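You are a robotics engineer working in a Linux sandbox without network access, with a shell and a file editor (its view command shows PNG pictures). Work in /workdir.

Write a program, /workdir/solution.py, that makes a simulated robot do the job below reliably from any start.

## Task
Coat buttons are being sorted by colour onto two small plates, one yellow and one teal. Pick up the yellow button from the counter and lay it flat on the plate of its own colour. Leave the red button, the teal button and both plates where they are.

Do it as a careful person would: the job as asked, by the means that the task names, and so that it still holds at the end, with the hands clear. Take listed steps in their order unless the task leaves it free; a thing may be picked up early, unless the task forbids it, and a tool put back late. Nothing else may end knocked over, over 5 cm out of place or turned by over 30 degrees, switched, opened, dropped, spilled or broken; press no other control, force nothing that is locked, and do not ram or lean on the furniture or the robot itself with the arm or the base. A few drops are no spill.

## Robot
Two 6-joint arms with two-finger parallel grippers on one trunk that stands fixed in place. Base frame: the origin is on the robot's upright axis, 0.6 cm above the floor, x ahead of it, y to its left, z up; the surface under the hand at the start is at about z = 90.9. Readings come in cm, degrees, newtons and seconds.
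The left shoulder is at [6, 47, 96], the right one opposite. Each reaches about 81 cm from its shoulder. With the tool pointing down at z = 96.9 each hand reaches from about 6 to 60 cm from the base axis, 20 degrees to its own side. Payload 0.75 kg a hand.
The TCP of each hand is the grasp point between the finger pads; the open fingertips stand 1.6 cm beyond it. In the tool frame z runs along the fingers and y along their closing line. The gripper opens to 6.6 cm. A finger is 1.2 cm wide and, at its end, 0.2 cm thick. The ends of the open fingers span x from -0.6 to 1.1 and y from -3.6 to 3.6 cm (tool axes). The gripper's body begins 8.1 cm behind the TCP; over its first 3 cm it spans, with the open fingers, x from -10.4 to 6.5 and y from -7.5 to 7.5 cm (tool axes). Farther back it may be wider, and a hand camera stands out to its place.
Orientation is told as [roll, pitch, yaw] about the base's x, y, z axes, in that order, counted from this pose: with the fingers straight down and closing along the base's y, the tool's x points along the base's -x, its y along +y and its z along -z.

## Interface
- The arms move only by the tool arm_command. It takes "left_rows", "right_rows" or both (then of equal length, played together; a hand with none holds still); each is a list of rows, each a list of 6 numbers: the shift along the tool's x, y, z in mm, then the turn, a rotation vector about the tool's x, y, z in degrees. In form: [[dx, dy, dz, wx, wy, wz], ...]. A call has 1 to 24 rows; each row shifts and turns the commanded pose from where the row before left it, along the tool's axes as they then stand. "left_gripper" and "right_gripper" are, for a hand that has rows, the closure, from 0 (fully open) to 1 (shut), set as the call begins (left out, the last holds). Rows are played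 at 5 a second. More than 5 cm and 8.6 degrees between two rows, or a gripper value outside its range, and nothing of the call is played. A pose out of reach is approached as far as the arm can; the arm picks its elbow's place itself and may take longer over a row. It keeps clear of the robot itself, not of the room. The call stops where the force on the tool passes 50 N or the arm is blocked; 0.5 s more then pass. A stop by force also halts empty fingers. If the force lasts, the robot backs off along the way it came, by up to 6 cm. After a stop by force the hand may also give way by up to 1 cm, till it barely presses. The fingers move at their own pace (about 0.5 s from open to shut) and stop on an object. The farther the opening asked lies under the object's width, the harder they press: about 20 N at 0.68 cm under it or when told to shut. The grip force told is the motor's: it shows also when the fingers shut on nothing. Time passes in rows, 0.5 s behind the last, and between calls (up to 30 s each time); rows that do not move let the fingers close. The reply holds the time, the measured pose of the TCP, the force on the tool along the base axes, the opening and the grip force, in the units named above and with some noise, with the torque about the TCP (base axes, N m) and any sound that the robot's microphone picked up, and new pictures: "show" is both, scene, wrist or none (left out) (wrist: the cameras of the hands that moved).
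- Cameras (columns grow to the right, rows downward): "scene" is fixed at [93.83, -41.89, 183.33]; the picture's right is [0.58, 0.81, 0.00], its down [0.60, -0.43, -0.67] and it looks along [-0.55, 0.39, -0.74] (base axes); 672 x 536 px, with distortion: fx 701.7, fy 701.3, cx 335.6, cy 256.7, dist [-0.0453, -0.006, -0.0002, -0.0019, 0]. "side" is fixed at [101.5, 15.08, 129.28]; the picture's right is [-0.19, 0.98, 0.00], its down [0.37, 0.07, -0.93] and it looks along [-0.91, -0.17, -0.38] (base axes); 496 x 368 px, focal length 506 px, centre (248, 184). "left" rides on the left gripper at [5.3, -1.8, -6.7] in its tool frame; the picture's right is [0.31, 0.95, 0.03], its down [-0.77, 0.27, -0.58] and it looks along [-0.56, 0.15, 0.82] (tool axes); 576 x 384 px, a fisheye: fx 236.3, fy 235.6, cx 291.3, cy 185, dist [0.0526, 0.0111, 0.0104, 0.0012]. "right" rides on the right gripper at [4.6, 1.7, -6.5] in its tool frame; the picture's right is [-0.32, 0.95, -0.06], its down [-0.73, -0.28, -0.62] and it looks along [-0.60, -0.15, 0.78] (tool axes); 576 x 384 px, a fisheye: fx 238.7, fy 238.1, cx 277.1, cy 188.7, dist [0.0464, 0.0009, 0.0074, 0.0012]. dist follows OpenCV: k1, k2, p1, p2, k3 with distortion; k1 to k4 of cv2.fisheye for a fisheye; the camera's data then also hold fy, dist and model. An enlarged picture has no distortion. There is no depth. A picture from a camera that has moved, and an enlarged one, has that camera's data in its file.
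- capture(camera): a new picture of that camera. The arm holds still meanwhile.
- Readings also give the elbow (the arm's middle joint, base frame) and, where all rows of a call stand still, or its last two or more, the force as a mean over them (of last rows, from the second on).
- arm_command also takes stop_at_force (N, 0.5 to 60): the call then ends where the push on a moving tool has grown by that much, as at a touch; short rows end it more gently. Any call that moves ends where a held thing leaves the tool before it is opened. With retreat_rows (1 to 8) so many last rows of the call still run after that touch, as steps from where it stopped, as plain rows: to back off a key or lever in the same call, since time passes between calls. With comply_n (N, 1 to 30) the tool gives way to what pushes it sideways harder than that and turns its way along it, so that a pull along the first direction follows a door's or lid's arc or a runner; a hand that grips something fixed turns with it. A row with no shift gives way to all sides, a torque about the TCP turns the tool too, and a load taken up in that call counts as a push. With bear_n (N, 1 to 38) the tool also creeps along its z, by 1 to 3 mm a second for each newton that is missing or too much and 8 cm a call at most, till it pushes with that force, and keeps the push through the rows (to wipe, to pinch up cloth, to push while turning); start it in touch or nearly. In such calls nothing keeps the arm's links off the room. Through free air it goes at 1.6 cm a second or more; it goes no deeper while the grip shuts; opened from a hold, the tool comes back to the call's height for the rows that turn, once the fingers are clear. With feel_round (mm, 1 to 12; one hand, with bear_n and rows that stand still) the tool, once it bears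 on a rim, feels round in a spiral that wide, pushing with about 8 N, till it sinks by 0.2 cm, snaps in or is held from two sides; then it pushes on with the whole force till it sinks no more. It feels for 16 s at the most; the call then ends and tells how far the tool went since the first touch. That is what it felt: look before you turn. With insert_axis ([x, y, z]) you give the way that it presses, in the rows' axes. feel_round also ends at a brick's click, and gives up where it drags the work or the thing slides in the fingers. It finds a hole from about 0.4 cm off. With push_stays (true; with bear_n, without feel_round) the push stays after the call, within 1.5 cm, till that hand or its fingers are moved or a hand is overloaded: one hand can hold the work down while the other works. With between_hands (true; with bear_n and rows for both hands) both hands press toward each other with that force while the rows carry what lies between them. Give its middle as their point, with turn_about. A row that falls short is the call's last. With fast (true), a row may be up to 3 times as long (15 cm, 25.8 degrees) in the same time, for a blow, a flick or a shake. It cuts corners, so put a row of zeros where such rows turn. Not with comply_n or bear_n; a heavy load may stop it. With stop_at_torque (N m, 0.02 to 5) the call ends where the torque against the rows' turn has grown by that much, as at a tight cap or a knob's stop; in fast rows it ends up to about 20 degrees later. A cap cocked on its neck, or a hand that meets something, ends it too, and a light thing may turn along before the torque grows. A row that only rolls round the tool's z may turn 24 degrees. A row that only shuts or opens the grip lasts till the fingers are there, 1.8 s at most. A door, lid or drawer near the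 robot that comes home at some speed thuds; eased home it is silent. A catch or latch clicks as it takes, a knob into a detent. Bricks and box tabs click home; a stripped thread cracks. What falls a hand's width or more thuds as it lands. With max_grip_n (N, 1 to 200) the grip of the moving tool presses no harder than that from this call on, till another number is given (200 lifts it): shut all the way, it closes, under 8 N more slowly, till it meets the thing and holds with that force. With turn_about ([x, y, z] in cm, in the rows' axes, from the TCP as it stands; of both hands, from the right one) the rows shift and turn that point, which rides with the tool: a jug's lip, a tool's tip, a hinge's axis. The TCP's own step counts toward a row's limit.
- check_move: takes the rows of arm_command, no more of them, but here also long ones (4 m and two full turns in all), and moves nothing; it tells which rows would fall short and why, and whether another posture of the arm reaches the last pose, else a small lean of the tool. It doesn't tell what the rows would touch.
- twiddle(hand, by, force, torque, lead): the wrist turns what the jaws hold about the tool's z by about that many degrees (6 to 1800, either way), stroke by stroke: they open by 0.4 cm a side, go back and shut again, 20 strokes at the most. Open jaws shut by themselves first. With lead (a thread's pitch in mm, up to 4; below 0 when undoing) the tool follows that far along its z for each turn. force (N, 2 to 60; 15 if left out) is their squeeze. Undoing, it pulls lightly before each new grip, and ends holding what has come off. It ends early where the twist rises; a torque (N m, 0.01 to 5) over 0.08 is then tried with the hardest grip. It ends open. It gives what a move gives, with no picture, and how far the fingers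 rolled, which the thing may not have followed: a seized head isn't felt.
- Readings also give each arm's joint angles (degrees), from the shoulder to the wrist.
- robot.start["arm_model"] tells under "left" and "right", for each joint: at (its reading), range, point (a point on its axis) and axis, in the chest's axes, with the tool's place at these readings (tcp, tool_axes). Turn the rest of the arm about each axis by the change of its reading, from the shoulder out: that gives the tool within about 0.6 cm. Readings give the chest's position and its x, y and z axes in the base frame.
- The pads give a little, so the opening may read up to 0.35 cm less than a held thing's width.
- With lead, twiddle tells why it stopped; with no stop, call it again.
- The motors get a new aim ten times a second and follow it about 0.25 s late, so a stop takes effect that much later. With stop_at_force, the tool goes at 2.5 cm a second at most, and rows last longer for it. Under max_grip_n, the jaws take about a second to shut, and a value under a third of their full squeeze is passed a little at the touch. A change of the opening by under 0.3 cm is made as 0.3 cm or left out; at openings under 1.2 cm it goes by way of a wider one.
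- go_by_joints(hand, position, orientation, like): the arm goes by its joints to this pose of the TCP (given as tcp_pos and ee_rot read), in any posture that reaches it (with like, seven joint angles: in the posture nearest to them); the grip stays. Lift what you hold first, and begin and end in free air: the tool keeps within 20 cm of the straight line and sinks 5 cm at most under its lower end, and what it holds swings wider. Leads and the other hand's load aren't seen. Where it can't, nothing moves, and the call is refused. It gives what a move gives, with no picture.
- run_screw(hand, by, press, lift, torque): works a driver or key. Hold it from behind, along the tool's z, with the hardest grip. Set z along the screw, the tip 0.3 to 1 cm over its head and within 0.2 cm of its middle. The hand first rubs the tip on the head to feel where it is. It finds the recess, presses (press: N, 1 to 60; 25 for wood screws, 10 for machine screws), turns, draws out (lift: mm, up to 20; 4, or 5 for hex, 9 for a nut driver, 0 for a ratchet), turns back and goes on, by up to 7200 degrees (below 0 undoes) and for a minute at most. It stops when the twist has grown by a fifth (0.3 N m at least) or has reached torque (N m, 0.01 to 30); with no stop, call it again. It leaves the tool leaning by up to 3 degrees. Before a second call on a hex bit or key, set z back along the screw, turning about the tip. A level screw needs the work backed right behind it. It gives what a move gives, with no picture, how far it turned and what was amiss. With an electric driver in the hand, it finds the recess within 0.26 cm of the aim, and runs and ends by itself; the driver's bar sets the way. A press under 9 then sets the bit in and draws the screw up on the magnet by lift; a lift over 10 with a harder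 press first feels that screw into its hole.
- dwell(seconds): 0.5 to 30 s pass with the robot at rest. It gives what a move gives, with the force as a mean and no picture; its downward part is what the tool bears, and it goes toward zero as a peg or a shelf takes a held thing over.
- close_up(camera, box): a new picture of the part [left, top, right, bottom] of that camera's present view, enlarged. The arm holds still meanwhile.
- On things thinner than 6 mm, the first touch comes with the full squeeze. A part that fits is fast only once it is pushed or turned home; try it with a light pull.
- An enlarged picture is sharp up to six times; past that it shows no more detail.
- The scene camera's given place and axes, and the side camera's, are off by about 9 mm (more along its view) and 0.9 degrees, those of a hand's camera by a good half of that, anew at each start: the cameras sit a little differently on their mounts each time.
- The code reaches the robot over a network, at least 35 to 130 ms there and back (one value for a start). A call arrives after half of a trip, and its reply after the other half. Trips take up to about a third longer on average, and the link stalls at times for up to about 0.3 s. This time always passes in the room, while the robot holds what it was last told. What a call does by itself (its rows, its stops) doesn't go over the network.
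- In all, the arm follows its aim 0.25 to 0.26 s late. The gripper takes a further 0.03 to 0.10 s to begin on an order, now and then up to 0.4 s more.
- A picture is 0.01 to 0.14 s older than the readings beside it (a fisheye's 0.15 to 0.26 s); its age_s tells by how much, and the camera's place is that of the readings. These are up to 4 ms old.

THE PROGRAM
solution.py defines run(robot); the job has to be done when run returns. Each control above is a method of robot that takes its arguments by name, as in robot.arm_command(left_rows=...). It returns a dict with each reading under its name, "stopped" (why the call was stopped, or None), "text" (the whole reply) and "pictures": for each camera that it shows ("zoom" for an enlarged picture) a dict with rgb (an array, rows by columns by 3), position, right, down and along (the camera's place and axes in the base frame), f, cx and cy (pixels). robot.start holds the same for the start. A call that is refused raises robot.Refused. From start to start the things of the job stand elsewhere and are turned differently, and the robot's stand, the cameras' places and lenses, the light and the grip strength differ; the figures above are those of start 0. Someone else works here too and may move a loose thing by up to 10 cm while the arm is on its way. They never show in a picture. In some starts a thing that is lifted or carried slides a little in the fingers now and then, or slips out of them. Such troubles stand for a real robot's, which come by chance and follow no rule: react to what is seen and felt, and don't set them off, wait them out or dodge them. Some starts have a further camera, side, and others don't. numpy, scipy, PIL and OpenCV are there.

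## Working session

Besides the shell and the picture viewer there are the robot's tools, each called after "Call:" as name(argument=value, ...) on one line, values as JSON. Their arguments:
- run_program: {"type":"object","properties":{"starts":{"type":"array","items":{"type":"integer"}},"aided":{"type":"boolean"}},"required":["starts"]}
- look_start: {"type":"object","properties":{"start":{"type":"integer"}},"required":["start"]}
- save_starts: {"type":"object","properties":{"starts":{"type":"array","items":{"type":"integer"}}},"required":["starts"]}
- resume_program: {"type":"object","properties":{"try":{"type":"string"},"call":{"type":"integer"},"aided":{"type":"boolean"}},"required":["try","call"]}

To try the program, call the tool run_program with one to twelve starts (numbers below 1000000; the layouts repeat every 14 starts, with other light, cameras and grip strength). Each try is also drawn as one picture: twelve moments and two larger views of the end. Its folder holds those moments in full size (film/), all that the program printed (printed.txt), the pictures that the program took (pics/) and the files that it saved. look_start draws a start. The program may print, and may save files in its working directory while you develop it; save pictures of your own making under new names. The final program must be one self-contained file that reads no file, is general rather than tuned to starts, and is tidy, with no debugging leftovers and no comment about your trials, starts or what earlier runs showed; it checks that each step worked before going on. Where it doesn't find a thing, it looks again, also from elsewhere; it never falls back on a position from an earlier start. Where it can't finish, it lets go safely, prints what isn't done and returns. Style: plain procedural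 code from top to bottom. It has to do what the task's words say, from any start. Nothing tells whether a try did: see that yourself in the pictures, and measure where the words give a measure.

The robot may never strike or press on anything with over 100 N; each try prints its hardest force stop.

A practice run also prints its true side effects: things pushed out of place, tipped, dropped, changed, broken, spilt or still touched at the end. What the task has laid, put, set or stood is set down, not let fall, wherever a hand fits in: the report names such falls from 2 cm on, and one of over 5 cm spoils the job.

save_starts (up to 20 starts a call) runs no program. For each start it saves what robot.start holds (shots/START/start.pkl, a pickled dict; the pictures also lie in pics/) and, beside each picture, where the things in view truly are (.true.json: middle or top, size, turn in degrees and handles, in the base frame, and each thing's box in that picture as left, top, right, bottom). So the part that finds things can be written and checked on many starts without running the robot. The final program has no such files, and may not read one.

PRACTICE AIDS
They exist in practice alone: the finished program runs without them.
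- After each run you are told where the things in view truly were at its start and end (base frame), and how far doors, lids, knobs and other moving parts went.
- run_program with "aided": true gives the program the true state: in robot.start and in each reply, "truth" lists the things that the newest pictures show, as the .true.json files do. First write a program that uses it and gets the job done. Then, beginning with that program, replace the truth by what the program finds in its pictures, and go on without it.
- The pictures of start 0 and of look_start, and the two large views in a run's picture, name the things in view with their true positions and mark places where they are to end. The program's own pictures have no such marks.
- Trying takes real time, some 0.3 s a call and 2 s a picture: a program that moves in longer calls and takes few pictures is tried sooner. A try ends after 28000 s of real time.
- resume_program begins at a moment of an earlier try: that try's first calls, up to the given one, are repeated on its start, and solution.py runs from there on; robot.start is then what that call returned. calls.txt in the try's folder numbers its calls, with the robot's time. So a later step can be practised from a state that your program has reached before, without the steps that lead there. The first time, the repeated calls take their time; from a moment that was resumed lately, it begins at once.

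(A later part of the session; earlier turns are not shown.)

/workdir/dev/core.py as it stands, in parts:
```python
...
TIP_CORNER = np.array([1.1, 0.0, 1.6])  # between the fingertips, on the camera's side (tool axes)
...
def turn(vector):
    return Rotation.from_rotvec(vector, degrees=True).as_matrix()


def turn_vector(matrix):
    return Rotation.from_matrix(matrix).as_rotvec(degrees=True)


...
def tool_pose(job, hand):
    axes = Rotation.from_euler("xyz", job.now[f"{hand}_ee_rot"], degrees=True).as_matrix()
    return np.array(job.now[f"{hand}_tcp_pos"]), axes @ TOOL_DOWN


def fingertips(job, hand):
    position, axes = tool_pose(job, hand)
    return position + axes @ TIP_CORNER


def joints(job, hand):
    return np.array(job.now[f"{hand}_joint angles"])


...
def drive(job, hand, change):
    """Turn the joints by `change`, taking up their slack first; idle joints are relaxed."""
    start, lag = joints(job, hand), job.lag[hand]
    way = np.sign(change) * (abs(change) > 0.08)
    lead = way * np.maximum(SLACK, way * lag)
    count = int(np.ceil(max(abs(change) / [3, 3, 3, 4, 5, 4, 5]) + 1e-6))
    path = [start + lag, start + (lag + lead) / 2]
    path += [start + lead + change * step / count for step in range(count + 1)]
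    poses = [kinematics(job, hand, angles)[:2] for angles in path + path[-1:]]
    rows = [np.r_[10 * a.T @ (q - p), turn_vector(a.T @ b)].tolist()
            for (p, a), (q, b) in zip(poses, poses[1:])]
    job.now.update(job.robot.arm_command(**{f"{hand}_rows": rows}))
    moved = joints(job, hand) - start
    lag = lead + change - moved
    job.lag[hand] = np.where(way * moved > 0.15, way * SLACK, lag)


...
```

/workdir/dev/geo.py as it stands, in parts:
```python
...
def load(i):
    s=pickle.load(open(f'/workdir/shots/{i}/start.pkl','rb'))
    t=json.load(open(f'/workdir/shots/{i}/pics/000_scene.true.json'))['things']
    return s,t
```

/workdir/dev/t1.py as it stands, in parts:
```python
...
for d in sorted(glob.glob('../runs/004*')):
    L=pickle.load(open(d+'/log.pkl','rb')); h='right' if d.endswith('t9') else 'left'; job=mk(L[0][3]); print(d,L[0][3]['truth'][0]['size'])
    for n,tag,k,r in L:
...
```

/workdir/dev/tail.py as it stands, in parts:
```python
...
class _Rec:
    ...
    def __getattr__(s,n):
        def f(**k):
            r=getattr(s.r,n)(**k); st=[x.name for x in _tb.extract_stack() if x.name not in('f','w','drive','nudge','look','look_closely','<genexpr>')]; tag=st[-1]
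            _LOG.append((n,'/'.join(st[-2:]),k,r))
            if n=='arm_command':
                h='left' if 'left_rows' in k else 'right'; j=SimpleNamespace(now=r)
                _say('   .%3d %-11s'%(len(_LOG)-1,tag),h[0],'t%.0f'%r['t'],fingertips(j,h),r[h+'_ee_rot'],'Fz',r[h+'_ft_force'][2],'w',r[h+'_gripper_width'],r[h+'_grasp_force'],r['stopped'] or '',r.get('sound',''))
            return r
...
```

```bash
cd /workdir && cat > dev/j.py <<'EOF'
import sys,pickle,numpy as np
sys.path.insert(0,'dev')
from core import *
np.set_printoptions(precision=2,suppress=True,linewidth=220)
L=pickle.load(open(sys.argv[1]+'/log.pkl','rb'))
a,b=int(sys.argv[2]),int(sys.argv[3])
job=SimpleNamespace(now=dict(L[0][3]))
for i,(n,tag,k,r) in enumerate(L):
    if n!='arm_command': continue
    h='left' if 'left_rows' in k else 'right'
    q0=joints(job,h); p0,A0=tool_pose(job,h)
    job.now.update(r)
    if a<=i<=b:
        rows=np.array(k[h+'_rows'])
        p,A=p0.copy(),A0.copy()
        for row in rows:
            p=p+A@row[:3]/10; A=A@turn(row[3:])
        print(i,tag,'q',joints(job,h),'dq',joints(job,h)-q0,'tips',fingertips(job,h),'cmd dtips',p+A@TIP_CORNER-p0-A0@TIP_CORNER,'dturn',turn_vector(A0.T@A),len(rows))
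        if len(sys.argv)>4: print('    ',r['text'][:400].replace('\n',' | '))
EOF
python3 dev/j.py runs/005_start6 44 61 t
```

```text
44 pick_up/set_opening q [55.7 45.1  0.  43.6  2.8 80.8  3.9] dq [ 0.   0.   0.   0.  -0.1  0.3  0.5] tips [37.94 -1.8  92.23] cmd dtips [-0. -0. -0.] dturn [0. 0. 0.] 4
     t: 46.0 | left_tcp_pos: [38.52, -2.36, 94.0] | left_ee_rot: [-3.6, -10.3, -51.2] | left_ft_force: [-3.9, 6.2, 0.2] | left_mean force: [-4.24, 7.16, -0.66] | left_torque: [-0.33, -0.32, 0.0] | left_gripper_width: 2.15 | left_grasp_force: 30.0 | left_joint angles: [55.7, 45.1, 0.0, 43.6, 2.8, 80.8, 3.9] | left_elbow: [20.38, 25.99, 112.9] | right_tcp_pos: [26.76, -32.53, 116.85] | right_ee_rot: [0.0, -3.2, 34.8] | right_ft
45 pick_up/settle q [55.7 42.5  0.  43.5  2.9 81.8  3.9] dq [ 0.  -2.6  0.  -0.1  0.1  1.   0. ] tips [37.77 -1.66 94.98] cmd dtips [-0.09  0.14  4.31] dturn [ 0.27 -3.49  0.21] 5
     t: 47.5 | left_tcp_pos: [38.32, -2.17, 96.77] | left_ee_rot: [-3.8, -12.1, -51.2] | left_ft_force: [11.5, -16.6, -1.4] | left_torque: [-0.39, -0.19, -0.03] | left_gripper_width: 2.15 | left_grasp_force: 29.8 | left_joint angles: [55.7, 42.5, 0.0, 43.5, 2.9, 81.8, 3.9] | left_elbow: [19.89, 26.6, 114.08] | right_tcp_pos: [26.76, -32.53, 116.85] | right_ee_rot: [0.0, -3.2, 34.8] | right_ft_force: [8.7, 8.8, 8.5] | right_to
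46 pick_up/settle q [55.7 42.4  0.  42.7  3.1 81.5  3.9] dq [ 0.  -0.1  0.  -0.8  0.2 -0.3  0. ] tips [37.89 -2.01 95.5 ] cmd dtips [ 0.24 -0.31  0.66] dturn [ 0.2  -1.56 -0.04] 4
     t: 48.9 | left_tcp_pos: [38.42, -2.49, 97.3] | left_ee_rot: [-4.1, -13.2, -51.2] | left_ft_force: [9.5, -12.9, -1.5] | left_torque: [0.4, 0.17, -0.01] | left_gripper_width: 2.15 | left_grasp_force: 29.8 | left_joint angles: [55.7, 42.4, 0.0, 42.7, 3.1, 81.5, 3.9] | left_elbow: [19.89, 26.6, 114.08] | right_tcp_pos: [26.76, -32.53, 116.85] | right_ee_rot: [0.0, -3.2, 34.8] | right_ft_force: [9.2, 8.4, 9.2] | right_torque:
48 lay_down/travel q [50.4 42.5  0.  41.3  2.6 78.2  1.3] dq [-5.3  0.1  0.  -1.4 -0.5 -3.3 -2.6] tips [43.56  0.06 96.54] cmd dtips [ 5.71  2.07 -1.74] dturn [-2.34 -2.34 -2.56] 5
     t: 50.6 | left_tcp_pos: [43.99, -0.29, 98.4] | left_ee_rot: [-3.2, -18.0, -48.4] | left_ft_force: [-0.9, 0.2, 4.3] | left_torque: [0.33, 0.29, 0.0] | left_gripper_width: 2.15 | left_grasp_force: 30.2 | left_joint angles: [50.4, 42.5, 0.0, 41.3, 2.6, 78.2, 1.3] | left_elbow: [21.7, 28.0, 114.09] | right_tcp_pos: [26.76, -32.53, 116.85] | right_ee_rot: [0.0, -3.2, 34.8] | right_ft_force: [9.8, 7.9, 8.2] | right_torque: [0.
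49 lay_down/travel q [45.5 44.6  0.  40.   1.3 76.2 -0.4] dq [-4.9  2.1  0.  -1.3 -1.3 -2.  -1.7] tips [48.61  3.   95.25] cmd dtips [ 5.3   2.65 -0.96] dturn [-2.81 -2.13 -2.66] 5
     t: 52.1 | left_tcp_pos: [49.0, 2.66, 97.12] | left_ee_rot: [-1.3, -19.2, -45.5] | left_ft_force: [-21.3, 20.8, -6.6] | left_torque: [0.26, 0.39, 0.03] | left_gripper_width: 2.15 | left_grasp_force: 29.8 | left_joint angles: [45.5, 44.6, 0.0, 40.0, 1.3, 76.2, -0.4] | left_elbow: [23.8, 29.01, 113.2] | right_tcp_pos: [26.76, -32.53, 116.85] | right_ee_rot: [0.0, -3.2, 34.8] | right_ft_force: [8.8, 7.1, 8.8] | right_torque:
51 lay_down/travel q [45.2 45.2  0.  38.6  1.2 75.1 -0.4] dq [-0.3  0.6  0.  -1.4 -0.1 -1.1  0. ] tips [49.4   2.65 95.63] cmd dtips [ 0.79 -0.26  0.29] dturn [-0.1  -1.75 -0.43] 4
     t: 53.6 | left_tcp_pos: [49.74, 2.35, 97.52] | left_ee_rot: [-1.1, -21.1, -45.3] | left_ft_force: [-21.6, 20.8, -5.7] | left_torque: [0.26, 0.38, -0.05] | left_gripper_width: 2.15 | left_grasp_force: 30.0 | left_joint angles: [45.2, 45.2, 0.0, 38.6, 1.2, 75.1, -0.4] | left_elbow: [24.0, 28.92, 112.92] | right_tcp_pos: [26.76, -32.53, 116.85] | right_ee_rot: [0.0, -3.2, 34.8] | right_ft_force: [9.6, 7.8, 8.6] | right_torq
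53 set_down/touch_down q [45.2 47.9  0.  37.9  1.1 75.2 -0.4] dq [ 0.   2.7  0.  -0.7 -0.1  0.1  0. ] tips [49.5   2.62 93.08] cmd dtips [-0.27  0.13 -2.69] dturn [-0.02  2.82  0.11] 4
     t: 55.1 | left_tcp_pos: [49.89, 2.27, 94.95] | left_ee_rot: [-1.1, -19.0, -45.3] | left_ft_force: [-10.9, 11.7, -0.8] | left_torque: [0.26, 0.39, -0.02] | left_gripper_width: 2.15 | left_grasp_force: 29.9 | left_joint angles: [45.2, 47.9, 0.0, 37.9, 1.1, 75.2, -0.4] | left_elbow: [24.51, 28.39, 111.69] | right_tcp_pos: [26.76, -32.53, 116.85] | right_ee_rot: [0.0, -3.2, 34.8] | right_ft_force: [9.3, 7.5, 7.9] | right_tor
54 set_down/touch_down q [45.2 48.4  0.  36.8  1.1 75.7 -0.4] dq [ 0.   0.5  0.  -1.1  0.   0.5  0. ] tips [49.58  2.48 93.26] cmd dtips [ 0.15 -0.1   0.22] dturn [-0.1  -0.4   0.04] 4
     t: 56.4 | left_tcp_pos: [49.96, 2.14, 95.13] | left_ee_rot: [-1.1, -19.2, -45.3] | left_ft_force: [-16.9, 18.1, -4.4] | left_torque: [-0.18, -0.04, -0.02] | left_gripper_width: 2.15 | left_grasp_force: 29.6 | left_joint angles: [45.2, 48.4, 0.0, 36.8, 1.1, 75.7, -0.4] | left_elbow: [24.61, 28.3, 111.5] | right_tcp_pos: [26.76, -32.53, 116.85] | right_ee_rot: [0.0, -3.2, 34.8] | right_ft_force: [9.3, 7.8, 8.5] | right_tor
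55 set_down/touch_down q [45.2 48.5  0.  35.7  1.1 76.4 -0.4] dq [ 0.   0.1  0.  -1.1  0.   0.7  0. ] tips [49.68  2.43 93.73] cmd dtips [ 0.11 -0.11  0.44] dturn [ 0.   -0.41  0.02] 4
     t: 57.8 | left_tcp_pos: [50.06, 2.09, 95.6] | left_ee_rot: [-1.1, -19.4, -45.3] | left_ft_force: [-3.3, 2.7, 3.1] | left_torque: [0.29, 0.29, 0.01] | left_gripper_width: 2.15 | left_grasp_force: 30.2 | left_joint angles: [45.2, 48.5, 0.0, 35.7, 1.1, 76.4, -0.4] | left_elbow: [24.61, 28.2, 111.4] | right_tcp_pos: [26.76, -32.53, 116.85] | right_ee_rot: [0.0, -3.2, 34.8] | right_ft_force: [9.7, 7.6, 8.8] | right_torque: [0
56 set_down/touch_down q [45.2 49.   0.  34.4  1.1 77.  -0.4] dq [ 0.   0.5  0.  -1.3  0.   0.6  0. ] tips [49.76  2.31 93.96] cmd dtips [ 0.06 -0.06  0.41] dturn [ 0.   -0.21  0.02] 4
     t: 59.2 | left_tcp_pos: [50.13, 1.98, 95.84] | left_ee_rot: [-1.1, -19.6, -45.3] | left_ft_force: [-23.5, 25.3, -7.1] | left_torque: [-0.15, -0.17, -0.02] | left_gripper_width: 2.15 | left_grasp_force: 30.7 | left_joint angles: [45.2, 49.0, 0.0, 34.4, 1.1, 77.0, -0.4] | left_elbow: [24.72, 28.2, 111.2] | right_tcp_pos: [26.76, -32.53, 116.85] | right_ee_rot: [0.0, -3.2, 34.8] | right_ft_force: [9.3, 7.5, 8.5] | right_tor
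57 set_down/touch_down q [45.2 49.2  0.  32.9  0.9 77.5 -0.4] dq [ 0.   0.2  0.  -1.5 -0.2  0.5  0. ] tips [49.99  2.18 94.57] cmd dtips [ 0.12 -0.12  0.55] dturn [ 0.   -0.51  0.02] 4
     t: 60.5 | left_tcp_pos: [50.34, 1.86, 96.45] | left_ee_rot: [-0.8, -20.4, -45.4] | left_ft_force: [2.6, -2.2, 4.6] | left_torque: [0.2, 0.3, -0.04] | left_gripper_width: 2.15 | left_grasp_force: 30.0 | left_joint angles: [45.2, 49.2, 0.0, 32.9, 0.9, 77.5, -0.4] | left_elbow: [24.7, 28.09, 111.11] | right_tcp_pos: [26.76, -32.53, 116.85] | right_ee_rot: [0.0, -3.2, 34.8] | right_ft_force: [9.3, 7.3, 9.1] | right_torque: [
58 set_down/touch_down q [45.3 49.2  0.  30.9  0.9 78.4 -0.4] dq [ 0.1  0.   0.  -2.   0.   0.9  0. ] tips [50.18  2.02 95.76] cmd dtips [ 0.22 -0.12  1.99] dturn [-0.2  -1.98  0.09] 4
     t: 61.9 | left_tcp_pos: [50.5, 1.72, 97.65] | left_ee_rot: [-0.8, -21.5, -45.4] | left_ft_force: [-20.0, 19.3, -8.1] | left_mean force: [-18.47, 17.8, -8.46] | left_torque: [-0.21, -0.33, 0.04] | left_gripper_width: 2.15 | left_grasp_force: 30.1 | left_joint angles: [45.3, 49.2, 0.0, 30.9, 0.9, 78.4, -0.4] | left_elbow: [24.7, 28.09, 111.11] | right_tcp_pos: [26.76, -32.53, 116.85] | right_ee_rot: [0.0, -3.2, 34.8] | rig
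59 set_down/set_opening q [45.3 49.2  0.  31.6  0.9 77.7 -0.4] dq [ 0.   0.   0.   0.7  0.  -0.7  0. ] tips [50.18  1.95 95.39] cmd dtips [ 0. -0.  0.] dturn [0. 0. 0.] 4
     t: 63.5 | left_tcp_pos: [50.5, 1.65, 97.28] | left_ee_rot: [-0.8, -21.5, -45.4] | left_ft_force: [17.3, -16.5, 7.5] | left_mean force: [11.24, -11.43, 4.55] | left_torque: [0.39, 0.3, 0.03] | left_gripper_width: 3.03 | left_grasp_force: 0.2 | left_joint angles: [45.3, 49.2, 0.0, 31.6, 0.9, 77.7, -0.4] | left_elbow: [24.7, 28.09, 111.11] | right_tcp_pos: [26.76, -32.53, 116.85] | right_ee_rot: [0.0, -3.2, 34.8] | right_ft
60 lay_down/set_down q [45.3 45.5  0.  30.3  0.8 78.6 -0.3] dq [ 0.  -3.7  0.  -1.3 -0.1  0.9  0.1] tips [ 50.04   1.99 100.21] cmd dtips [-0.17  0.02  6.23] dturn [ 0.03 -5.44  0.19] 5
     t: 65.0 | left_tcp_pos: [50.27, 1.79, 102.13] | left_ee_rot: [-0.8, -25.6, -45.5] | left_ft_force: [12.6, -11.3, -1.0] | left_torque: [-0.15, -0.27, -0.02] | left_gripper_width: 3.03 | left_grasp_force: 0.1 | left_joint angles: [45.3, 45.5, 0.0, 30.3, 0.8, 78.6, -0.3] | left_elbow: [24.01, 28.79, 112.78] | right_tcp_pos: [26.76, -32.53, 116.85] | right_ee_rot: [0.0, -3.2, 34.8] | right_ft_force: [8.7, 7.2, 7.8] | right_t
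61 hover/travel q [45.8 34.2  0.  41.  -0.3 86.   0.2] dq [  0.5 -11.3   0.   10.7  -1.1   7.4   0.5] tips [ 45.63   6.43 104.32] cmd dtips [-4.41  4.39  3.47] dturn [-0.78  7.65  0.09] 7
     t: 67.0 | left_tcp_pos: [45.99, 6.05, 106.19] | left_ee_rot: [0.2, -18.8, -45.5] | left_ft_force: [16.2, -15.6, 4.5] | left_torque: [-0.35, -0.25, -0.03] | left_gripper_width: 3.03 | left_grasp_force: 0.0 | left_joint angles: [45.8, 34.2, 0.0, 41.0, -0.3, 86.0, 0.2] | left_elbow: [21.2, 31.39, 117.51] | right_tcp_pos: [26.76, -32.53, 116.85] | right_ee_rot: [0.0, -3.2, 34.8] | right_ft_force: [8.9, 6.9, 8.5] | right_torq
```

```bash
cd /workdir && cat runs/005_start7/log.txt
```

```text
  1 range_plate True scene [48.84 12.01 94.85]
  3 update_plate True scene [48.84 12.01 94.85]
  4 spot_button None scene
  6 spot_button [33.15 13.61 93.25] side
  6 choose_hand None left
   .  7 set_opening l t3 [ 34.96  34.31 111.02] [0.1, 0.7, -0.1] Fz 4.7 w 3.0 0.0  
   .  8 travel      l t5 [ 39.65  24.96 107.62] [-0.1, -0.8, -19.6] Fz -11.1 w 3.0 0.1  
   .  9 travel      l t8 [ 44.3   15.74 104.65] [0.1, -2.5, -39.2] Fz -13.9 w 3.0 0.1  
 10 range_plate True left [47.73 11.71 93.83]
 11 find_mount_error [-0.21  0.83  0.37] 
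   . 12 travel      l t12 [32.17 15.02 98.92] [0.3, -2.7, -50.7] Fz 4.7 w 3.0 0.2  
   . 13 set_opening l t13 [32.03 14.91 98.87] [0.4, -2.9, -51.0] Fz 4.1 w 3.61 0.1  
 15 measure_button True btn [33.67 13.8  93.59] miss [ 1.36 -0.76 -5.67] tilt [ 3.2  -7.47  0.  ] span 0.800 ctr True roll 8.2
 16 update_plate True left [48.28 14.02 95.19]
 16 plan_grip (np.float64(-50.17653943584346), 3) 
   . 17 travel      l t15 [33.64 14.23 96.93] [-7.6, -7.2, -49.1] Fz 6.6 w 3.61 0.0  
 19 measure_button True btn [33.85 13.52 93.67] miss [-0.07 -0.36 -3.66] tilt [ 2.96 -6.42 -0.01] span 0.800 ctr True roll -0.7
   . 20 settle      l t17 [33.49 13.99 94.42] [-8.0, -4.2, -49.4] Fz 0.0 w 3.61 0.1  
   . 21 settle      l t19 [33.47 13.84 94.45] [-8.3, -4.4, -49.3] Fz -1.2 w 3.61 0.2  
   . 22 settle      l t20 [33.49 13.81 94.45] [-8.3, -4.5, -49.4] Fz -1.6 w 3.61 0.1  
   . 23 touch_down  l t22 [33.43 13.65 93.73] [-8.3, -3.8, -49.4] Fz 0.1 w 3.61 0.1  
   . 24 touch_down  l t23 [33.47 13.63 93.65] [-8.3, -3.8, -49.3] Fz 4.1 w 3.61 0.0  
   . 25 touch_down  l t24 [33.54 13.54 93.54] [-8.3, -4.1, -49.3] Fz 5.7 w 3.61 0.1  
   . 26 touch_down  l t26 [33.62 13.45 93.2 ] [-8.3, -4.0, -49.2] Fz 4.4 w 3.61 0.0  
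   . 27 touch_down  l t27 [33.67 13.42 93.  ] [-8.3, -3.9, -49.2] Fz 3.8 w 3.61 0.1  
   . 28 touch_down  l t29 [33.67 13.32 92.89] [-8.3, -3.9, -49.3] Fz 5.4 w 3.61 0.1  
   . 29 touch_down  l t30 [33.67 13.32 92.89] [-8.3, -3.9, -49.3] Fz 6.5 w 3.61 0.0  
   . 30 touch_down  l t32 [33.68 13.31 92.88] [-8.2, -3.9, -49.1] Fz 2.6 w 3.61 0.3  
   . 31 touch_down  l t33 [33.69 13.31 92.87] [-8.2, -3.9, -49.0] Fz 2.5 w 3.61 0.4  
 31 touch_down True expected 93.27 got 92.87
 33 measure_button True btn [34.04 13.34 93.27] miss [0.06 0.37 0.  ] tilt [ 2.68 -6.3  -0.  ] span 0.832 ctr True roll -1.6
   . 34 straddle_button l t35 [33.65 13.18 94.03] [-8.5, -5.4, -48.9] Fz -2.4 w 3.61 0.1  
   . 35 settle      l t36 [33.69 13.42 94.05] [-8.6, -5.0, -48.7] Fz 0.8 w 3.61 0.1  
   . 36 settle      l t38 [33.52 13.81 94.02] [-8.7, -3.9, -48.5] Fz -3.8 w 3.61 0.1  
   . 37 settle      l t39 [33.67 13.76 94.06] [-8.8, -4.3, -48.1] Fz -3.9 w 3.61 0.0  
   . 38 settle      l t40 [33.86 13.68 94.08] [-9.0, -4.7, -47.9] Fz -4.1 w 3.61 0.0  
   . 39 settle      l t42 [33.86 13.64 94.08] [-9.1, -4.8, -47.8] Fz 1.6 w 3.61 0.0  
   . 40 touch_down  l t43 [34.1  13.55 93.73] [-9.2, -5.0, -47.6] Fz 4.9 w 3.61 0.1  
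   . 41 touch_down  l t45 [34.13 13.56 93.5 ] [-9.4, -4.7, -47.6] Fz 3.7 w 3.61 0.1  
   . 42 touch_down  l t46 [34.09 13.62 93.2 ] [-9.8, -4.2, -47.5] Fz 3.1 w 3.61 0.0  
   . 43 touch_down  l t48 [34.01 13.71 93.02] [-10.2, -3.6, -47.5] Fz 0.5 w 3.61 0.1  
   . 44 touch_down  l t49 [34.01 13.72 93.02] [-10.2, -3.6, -47.5] Fz 4.8 w 3.61 0.0  
   . 45 touch_down  l t50 [34.01 13.71 93.03] [-10.4, -3.6, -47.5] Fz 8.0 w 3.61 0.0  
   . 46 touch_down  l t52 [34.01 13.71 93.03] [-10.5, -3.6, -47.5] Fz -1.6 w 3.61 0.1  
 46 touch_down True expected 92.87 got 93.03
 48 measure_button True btn [34.01 13.3  93.43] miss [-0.3  -0.08  0.  ] tilt [ 2.99 -6.07 -0.02] span 0.823 ctr True roll -4.0
   . 49 set_opening l t54 [34.02 13.8  93.29] [-10.4, -3.7, -47.5] Fz -0.8 w 0.0 26.1  
   . 50 set_opening l t56 [34.02 13.8  93.28] [-10.4, -3.7, -47.5] Fz 0.5 w 3.61 0.1  
 50 pick_up False 
 53 spot_button [33.32 12.77 93.43] left
 53 choose_hand None left
   . 54 hover       l t58 [33.83 14.04 97.54] [-10.4, -8.4, -47.5] Fz -6.0 w 3.61 0.1  
   . 55 travel      l t60 [ 32.36  14.03 100.14] [-0.3, -3.4, -51.2] Fz -8.0 w 3.61 0.1  
   . 56 set_opening l t61 [ 32.34  13.96 100.12] [-0.2, -3.1, -51.2] Fz -7.2 w 3.61 0.0  
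 58 measure_button True btn [33.2  12.91 93.32] miss [ 0.57 -0.7  -7.2 ] tilt [ 2.09 -7.24  0.05] span 0.823 ctr True roll 6.7
 59 update_plate True left [48.57 13.85 94.92]
 59 plan_grip (np.float64(-51.40817918316392), 3) 
   . 60 travel      l t64 [33.2  13.29 96.72] [-6.6, -7.0, -50.5] Fz 7.8 w 3.61 0.0  
 62 measure_button True btn [33.28 12.82 93.35] miss [-0.2  -0.11 -3.77] tilt [ 2.72 -6.6   0.  ] span 0.823 ctr True roll 0.3
   . 63 settle      l t65 [32.96 13.22 94.07] [-7.2, -3.3, -50.9] Fz 1.6 w 3.61 0.0  
   . 64 touch_down  l t67 [32.85 13.17 93.55] [-7.6, -2.6, -50.8] Fz 4.1 w 3.61 0.1  
   . 65 touch_down  l t68 [32.9  13.1  93.47] [-7.6, -2.8, -50.8] Fz 4.7 w 3.61 0.1  
   . 66 touch_down  l t70 [32.95 13.02 93.32] [-7.6, -2.8, -50.7] Fz 4.7 w 3.61 0.1  
   . 67 touch_down  l t71 [33.01 12.99 93.14] [-7.6, -2.8, -50.7] Fz 6.2 w 3.61 0.0  
   . 68 touch_down  l t73 [33.01 12.95 92.89] [-7.6, -2.7, -50.7] Fz 4.6 w 3.61 0.0  
   . 69 touch_down  l t74 [33.03 12.92 92.86] [-7.6, -2.7, -50.6] Fz 3.7 w 3.61 0.7  
   . 70 touch_down  l t76 [33.02 12.92 92.86] [-7.7, -2.7, -50.6] Fz 5.5 w 3.61 0.7  
   . 71 touch_down  l t77 [33.02 12.92 92.87] [-7.8, -2.7, -50.6] Fz 3.2 w 3.61 0.3  
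 71 touch_down True expected 92.95 got 92.87
 73 measure_button True btn [33.36 12.75 93.27] miss [0.06 0.18 0.  ] tilt [ 2.65 -6.35  0.  ] span 0.833 ctr True roll -1.2
   . 74 set_opening l t79 [33.02 12.87 92.86] [-7.7, -2.8, -50.7] Fz 1.0 w 2.24 33.2  
   . 75 settle      l t80 [32.88 12.95 95.82] [-7.9, -6.0, -50.9] Fz -5.2 w 2.24 32.7  
   . 76 settle      l t82 [32.87 12.74 96.1 ] [-8.2, -6.7, -50.8] Fz -4.2 w 2.24 32.7  
 76 pick_up True 
 77 update_plate True left [48.51 14.   94.87]
   . 78 travel      l t84 [38.02 13.21 96.35] [-7.6, -7.0, -46.6] Fz -5.6 w 2.24 33.6  
   . 79 travel      l t86 [43.08 13.64 96.06] [-6.9, -5.7, -41.8] Fz -7.1 w 2.24 33.5  
   . 80 travel      l t88 [48.14 14.24 96.27] [-6.5, -5.7, -37.0] Fz -8.4 w 2.24 32.9  
 81 update_plate True left [49.64 13.05 94.87]
   . 82 travel      l t90 [49.35 13.28 96.15] [-5.7, -5.5, -37.1] Fz -9.0 w 2.24 33.2  
 83 update_plate True left [49.73 12.96 94.87]
   . 84 touch_down  l t91 [49.34 13.29 94.13] [-5.7, -3.6, -37.1] Fz 7.6 w 2.24 32.8  
   . 85 touch_down  l t93 [49.25 13.37 93.32] [-5.7, -2.6, -37.4] Fz -7.5 w 2.24 32.7  
   . 86 touch_down  l t94 [49.34 13.27 93.32] [-5.7, -2.8, -37.4] Fz 7.5 w 2.24 32.8  
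   . 87 touch_down  l t96 [49.34 13.28 93.32] [-5.7, -2.8, -37.5] Fz -0.3 w 2.24 33.3  
   . 88 touch_down  l t97 [49.32 13.3  93.33] [-5.7, -2.7, -37.5] Fz -7.3 w 2.24 33.0  
 88 touch_down True expected 93.37 got 93.33
   . 89 set_opening l t99 [49.32 13.3  93.33] [-5.7, -2.7, -37.5] Fz -7.7 w 3.04 0.0  
   . 90 set_down    l t100 [49.3  13.39 97.32] [-5.5, -6.5, -37.6] Fz 3.4 w 3.04 0.0  
 90 lay_down None 
   . 91 travel      l t102 [ 45.68  16.39 104.5 ] [-0.3, -3.5, -38.1] Fz -0.5 w 3.04 0.0  
 92 update_plate True left [49.51 13.11 94.87]
 93 lies_in_well True 
```

```bash
cd /workdir && cat runs/005_start9/log.txt | cut -c1-150
```

```text
  1 range_plate True scene [47.31 -6.47 94.94]
  3 spot_button [33.48  9.07 93.34] scene
   .  4 travel      l t3 [ 25.9   21.94 111.33] [0.0, -1.0, -17.4] Fz 8.6 w 6.6 0.1  
   .  5 travel      l t5 [ 26.04  33.17 115.21] [-0.5, -3.4, -34.9] Fz 10.3 w 6.6 0.1  
  5 choose_hand None right
   .  6 set_opening r t7 [ 26.05 -10.23 107.85] [-0.6, 0.3, 0.0] Fz -7.8 w 3.0 0.2  
   .  7 travel      r t10 [ 34.65 -10.48 106.14] [0.3, -2.9, 22.0] Fz -10.3 w 3.0 0.0  
   .  8 travel      r t12 [ 42.98 -10.6  104.86] [0.2, -6.9, 44.4] Fz -14.5 w 3.0 0.1  
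  9 range_plate True right [49.16 -4.99 93.4 ]
 10 find_mount_error [ 0.5  -0.23 -0.83] 
   . 11 travel      r t14 [ 37.84  -1.44 101.43] [0.5, -13.6, 54.4] Fz 8.2 w 3.0 0.0  
   . 12 travel      r t16 [32.79  7.64 98.46] [-0.4, -21.0, 64.0] Fz -4.3 w 3.0 0.1  
   . 13 set_opening r t18 [32.78  7.68 98.47] [-0.4, -21.1, 64.0] Fz -1.5 w 3.6 0.0  
 15 measure_button True btn [35.53  9.65 93.07] miss [ 2.63  1.72 -5.8 ] tilt [-0.19 -0.23  0.  ] span 0.800 ctr True roll -0.7
 16 update_plate True right [47.44 -5.16 94.67]
 16 plan_grip (np.float64(62.46224440430298), 24) 
   . 17 travel      r t21 [35.29  9.25 96.  ] [0.0, -27.3, 62.5] Fz 4.2 w 3.6 0.0  
 19 measure_button True btn [35.68  9.63 92.93] miss [ 0.29  0.18 -3.47] tilt [-0.54 -0.76 -0.  ] span 0.800 ctr True roll -0.9
   . 20 settle      r t22 [35.57  9.53 93.45] [0.3, -26.4, 62.2] Fz -4.5 w 3.6 0.0  
   . 21 touch_down  r t24 [35.47  9.47 92.81] [0.6, -25.7, 62.0] Fz 0.9 w 3.6 0.1  
   . 22 touch_down  r t25 [35.25  9.3  92.3 ] [1.0, -24.9, 61.9] Fz -3.2 w 3.6 0.0  
   . 23 touch_down  r t27 [35.25  9.31 92.3 ] [1.1, -24.9, 62.0] Fz 9.8 w 3.6 0.1  
   . 24 touch_down  r t28 [35.25  9.29 92.31] [1.3, -24.9, 62.0] Fz 0.3 w 3.6 0.4  
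   . 25 touch_down  r t29 [35.19  9.25 92.33] [1.3, -24.7, 62.2] Fz -0.9 w 3.6 0.2  
 25 touch_down True expected 92.53 got 92.33
 27 measure_button True btn [35.79  9.73 92.73] miss [ 0.49  0.26 -0.  ] tilt [-0.48 -0.77 -0.  ] span 0.815 ctr True roll 0.3
   . 28 straddle_button r t31 [34.94  9.02 92.54] [1.6, -23.7, 62.2] Fz -3.4 w 3.6 0.1  
   . 29 settle      r t32 [35.8   9.78 94.42] [1.8, -28.0, 61.5] Fz 3.5 w 3.6 0.1  
   . 30 settle      r t34 [35.49  9.43 93.73] [2.1, -26.2, 61.4] Fz -6.5 w 3.6 0.1  
   . 31 settle      r t35 [35.62  9.71 93.83] [2.3, -26.9, 61.1] Fz -1.3 w 3.6 0.1  
   . 32 settle      r t37 [35.71  9.47 93.53] [2.5, -26.5, 60.7] Fz -3.6 w 3.6 0.1  
   . 33 touch_down  r t38 [35.7   9.65 92.88] [2.8, -26.2, 60.7] Fz 1.2 w 3.6 0.0  
   . 34 touch_down  r t39 [35.69  9.67 92.72] [2.8, -26.1, 60.7] Fz 1.5 w 3.6 0.0  
   . 35 touch_down  r t41 [35.59  9.63 92.36] [3.0, -25.6, 60.6] Fz -3.0 w 3.6 0.1  
   . 36 touch_down  r t42 [35.58  9.66 92.36] [3.1, -25.6, 60.5] Fz -2.1 w 3.6 0.2  
   . 37 touch_down  r t44 [35.57  9.66 92.36] [3.2, -25.5, 60.5] Fz -2.8 w 3.6 0.0  
   . 38 touch_down  r t45 [35.57  9.7  92.78] [3.3, -25.6, 60.5] Fz -7.2 w 3.6 0.0  
 38 touch_down True expected 92.33 got 92.78
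 40 measure_button True btn [35.46  9.25 93.18] miss [-0.22 -0.66 -0.  ] tilt [-0.57 -0.74  0.  ] span 0.756 ctr True roll 2.1
   . 41 straddle_button r t46 [35.39  9.67 93.11] [3.7, -25.3, 60.4] Fz -9.4 w 3.6 0.1  
   . 42 settle      r t48 [35.49  9.31 94.8 ] [3.9, -26.0, 60.1] Fz 2.2 w 3.6 0.0  
   . 43 settle      r t49 [35.25  9.09 94.72] [4.3, -25.1, 60.0] Fz -0.5 w 3.6 0.1  
   . 44 settle      r t51 [35.2   9.08 94.1 ] [4.6, -24.5, 59.9] Fz 6.9 w 3.6 0.1  
   . 45 settle      r t52 [35.2   9.06 93.76] [4.8, -24.2, 59.7] Fz 0.0 w 3.6 0.1  
   . 46 settle      r t54 [35.32  8.98 93.91] [5.2, -24.2, 59.2] Fz -5.3 w 3.6 0.1  
   . 47 touch_down  r t55 [35.14  8.96 93.07] [5.6, -23.0, 59.1] Fz -7.2 w 3.6 0.1  
   . 48 touch_down  r t56 [35.02  8.89 93.12] [5.8, -22.6, 59.1] Fz -1.1 w 3.6 0.1  
   . 49 touch_down  r t58 [34.91  8.85 93.09] [6.0, -22.2, 59.0] Fz -5.5 w 3.6 0.1  
   . 50 touch_down  r t59 [34.81  8.79 93.02] [6.1, -21.7, 59.0] Fz -6.3 w 3.6 0.0  
   . 51 touch_down  r t60 [34.81  8.79 93.02] [6.1, -21.7, 59.0] Fz 3.9 w 3.6 0.1  
   . 52 touch_down  r t62 [34.75  8.68 93.01] [6.1, -21.4, 59.0] Fz -7.0 w 3.6 0.1  
 52 touch_down True expected 92.78 got 93.01
 54 measure_button True btn [35.34  9.04 93.41] miss [0.46 0.12 0.  ] tilt [-0.66 -0.74  0.  ] span 0.738 ctr True roll 4.7
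   . 55 straddle_button r t63 [34.64  8.65 94.28] [6.4, -22.1, 58.9] Fz 0.6 w 3.6 0.2  
   . 56 settle      r t65 [35.19  8.99 94.75] [6.9, -23.7, 58.2] Fz 5.8 w 3.6 0.1  
   . 57 settle      r t66 [35.15  8.98 94.67] [7.2, -23.5, 58.0] Fz 4.8 w 3.6 0.0  
   . 58 settle      r t68 [34.97  8.71 94.03] [7.6, -21.8, 58.1] Fz -6.8 w 3.6 0.0  
   . 59 settle      r t69 [35.44  9.21 94.35] [7.8, -23.6, 57.6] Fz 1.7 w 3.6 0.1  
   . 60 settle      r t70 [35.13  8.84 94.31] [8.1, -22.3, 57.6] Fz 4.3 w 3.6 0.1  
   . 61 touch_down  r t72 [35.07  8.77 94.12] [8.2, -22.0, 57.6] Fz -3.0 w 3.6 0.2  
   . 62 touch_down  r t73 [34.98  8.77 93.84] [8.4, -21.6, 57.5] Fz -0.1 w 3.6 0.1  
   . 63 touch_down  r t75 [34.89  8.75 93.63] [8.6, -21.4, 57.5] Fz 6.3 w 3.6 0.1  
   . 64 touch_down  r t76 [34.84  8.76 93.41] [8.7, -21.1, 57.5] Fz -0.5 w 3.6 0.1  
   . 65 touch_down  r t77 [34.74  8.75 93.13] [8.9, -20.7, 57.4] Fz -5.3 w 3.6 0.0  
   . 66 touch_down  r t79 [34.66  8.78 92.85] [9.1, -20.2, 57.4] Fz -3.3 w 3.6 0.1  
   . 67 touch_down  r t80 [34.64  8.74 92.84] [9.1, -20.1, 57.5] Fz -0.6 w 3.6 0.0  
   . 68 touch_down  r t82 [34.58  8.74 92.77] [9.3, -20.0, 57.4] Fz -2.6 w 3.6 0.0  
   . 69 touch_down  r t83 [34.59  8.77 93.05] [9.3, -20.1, 57.5] Fz -7.1 w 3.6 0.0  
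 69 touch_down True expected 93.01 got 93.05
 71 measure_button True btn [35.37  9.06 93.45] miss [0.63 0.04 0.  ] tilt [-0.72 -0.69  0.  ] span 0.739 ctr True roll 7.7
   . 72 straddle_button r t84 [34.46  8.77 94.2 ] [9.5, -20.8, 57.5] Fz -3.0 w 3.6 0.1  
 72 pick_up False 
 74 spot_button [35.32  9.   93.45] right
 74 choose_hand None right
   . 75 hover       r t86 [34.37  8.79 98.43] [9.9, -24.6, 57.4] Fz 5.6 w 3.6 0.1  
   . 76 travel      r t88 [ 34.57   7.61 100.  ] [0.2, -25.0, 62.2] Fz 5.9 w 3.6 0.1  
   . 77 set_opening r t89 [34.57  7.61 99.99] [0.2, -25.0, 62.2] Fz 7.0 w 3.6 0.1  
 79 measure_button True btn [35.14  8.94 94.14] miss [ 0.46  1.12 -6.25] tilt [-0.27 -0.15  0.  ] span 0.739 ctr True roll -0.1
 80 update_plate True right [45.99 -4.58 95.74]
 80 plan_grip (np.float64(62.48272975897791), 22) 
   . 81 travel      r t91 [34.83  8.53 98.08] [0.3, -26.1, 62.4] Fz 3.6 w 3.6 0.2  
 83 measure_button True btn [35.26  9.   93.85] miss [ 0.32  0.26 -4.63] tilt [-0.55 -0.7   0.  ] span 0.739 ctr True roll -0.6
   . 84 settle      r t93 [35.18  8.79 94.66] [0.4, -23.9, 62.1] Fz 0.3 w 3.6 0.1  
   . 85 touch_down  r t94 [35.22  8.8  94.09] [0.3, -23.4, 62.1] Fz 1.7 w 3.6 0.0  
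   . 86 touch_down  r t96 [35.28  8.9  94.11] [0.3, -23.7, 62.1] Fz 6.6 w 3.6 0.1  
   . 87 touch_down  r t97 [35.28  8.89 93.75] [0.3, -23.4, 62.1] Fz 2.6 w 3.6 0.1  
   . 88 touch_down  r t99 [35.34  8.99 93.79] [0.3, -23.8, 62.1] Fz 6.8 w 3.6 0.1  
   . 89 touch_down  r t100 [35.37  9.03 93.44] [0.3, -23.6, 62.1] Fz 5.5 w 3.6 0.1  
   . 90 touch_down  r t101 [35.38  9.08 93.25] [0.3, -23.6, 62.1] Fz 4.7 w 3.6 0.0  
   . 91 touch_down  r t103 [35.4   9.13 93.12] [0.3, -23.6, 62.1] Fz 5.1 w 3.6 0.1  
   . 92 touch_down  r t104 [35.45  9.24 92.99] [0.3, -23.8, 62.1] Fz 7.7 w 3.6 0.1  
   . 93 touch_down  r t106 [35.46  9.2  92.54] [0.3, -23.4, 62.1] Fz 2.1 w 3.6 0.1  
   . 94 touch_down  r t107 [35.5   9.32 92.47] [0.3, -23.7, 62.0] Fz 5.5 w 3.6 0.1  
   . 95 touch_down  r t108 [35.51  9.32 92.29] [0.3, -23.5, 62.0] Fz 4.8 w 3.6 0.0  
   . 96 touch_down  r t110 [35.55  9.39 92.3 ] [0.3, -23.8, 62.0] Fz 8.2 w 3.6 0.2  
   . 97 touch_down  r t111 [35.55  9.39 92.3 ] [0.3, -23.8, 62.0] Fz 7.9 w 3.6 0.1  
   . 98 touch_down  r t112 [35.56  9.44 92.33] [0.3, -24.0, 62.0] Fz 2.4 w 3.6 0.1  
 98 touch_down True expected 93.45 got 92.33
100 measure_button True btn [35.79  9.72 92.73] miss [0.11 0.06 0.  ] tilt [-0.6  -0.63  0.  ] span 0.811 ctr True roll -0.6
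   .101 set_opening r t114 [35.53  9.44 92.33] [0.4, -23.9, 62.0] Fz 1.0 w 2.19 21.5  
   .102 settle      r t116 [35.46  9.33 94.48] [0.4, -25.3, 62.0] Fz -8.0 w 2.19 21.2  
   .103 settle      r t117 [35.53  9.55 95.78] [0.4, -27.1, 62.0] Fz -9.1 w 2.19 21.1  
103 pick_up True 
104 update_plate True right [48.14 -5.5  94.33]
   .105 travel      r t119 [38.56  5.53 95.83] [0.8, -27.0, 57.6] Fz 4.1 w 2.22 20.5  
   .106 travel      r t121 [41.56  1.99 95.79] [0.7, -26.9, 53.0] Fz 4.0 w 2.19 21.0  
   .107 travel      r t122 [44.88 -1.89 95.69] [1.4, -27.3, 48.5] Fz 2.6 w 2.19 21.4  
   .108 travel      r t124 [47.83 -5.9  95.59] [0.8, -27.1, 44.1] Fz 2.0 w 2.19 21.1  
109 update_plate False right [48.14 -5.5  94.33]
110 update_plate True scene [47.12 -6.21 94.33]
   .111 travel      r t126 [46.92 -6.48 95.64] [1.2, -27.0, 44.1] Fz 2.8 w 2.19 20.8  
112 update_plate True right [48.68 -6.06 94.33]
   .113 travel      r t127 [48.38 -6.26 96.11] [0.9, -27.5, 43.5] Fz -5.5 w 2.19 21.1  
114 update_plate True right [48.92 -5.94 94.33]
   .115 touch_down  r t129 [48.33 -6.29 93.37] [1.1, -24.8, 43.4] Fz -0.3 w 2.19 20.6  
   .116 touch_down  r t130 [48.33 -6.31 93.33] [1.1, -24.7, 43.4] Fz 3.1 w 2.19 21.1  
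   .117 touch_down  r t132 [48.3  -6.33 93.05] [1.1, -24.5, 43.4] Fz 2.0 w 2.19 21.4  
   .118 touch_down  r t133 [48.3  -6.32 92.9 ] [1.1, -24.3, 43.4] Fz 2.5 w 2.19 20.8  
   .119 touch_down  r t134 [48.3  -6.32 92.9 ] [1.1, -24.3, 43.4] Fz 5.2 w 2.19 21.1  
   .120 touch_down  r t136 [48.3  -6.32 92.9 ] [1.1, -24.3, 43.4] Fz 1.9 w 2.19 20.6  
   .121 touch_down  r t137 [48.3  -6.31 92.9 ] [1.1, -24.3, 43.5] Fz -1.8 w 2.19 21.2  
121 touch_down True expected 92.83 got 92.90
   .122 set_opening r t139 [48.29 -6.29 92.9 ] [1.2, -24.3, 43.4] Fz -3.0 w 3.0 0.0  
   .123 set_down    r t141 [48.17 -6.41 96.39] [1.2, -27.1, 43.4] Fz -2.5 w 3.0 0.0  
123 lay_down None 
   .124 travel      r t144 [ 45.03  -9.71 104.35] [0.0, -11.7, 43.6] Fz -14.0 w 3.0 0.1  
125 update_plate True right [48.97 -5.77 94.33]
126 lies_in_well True 
```

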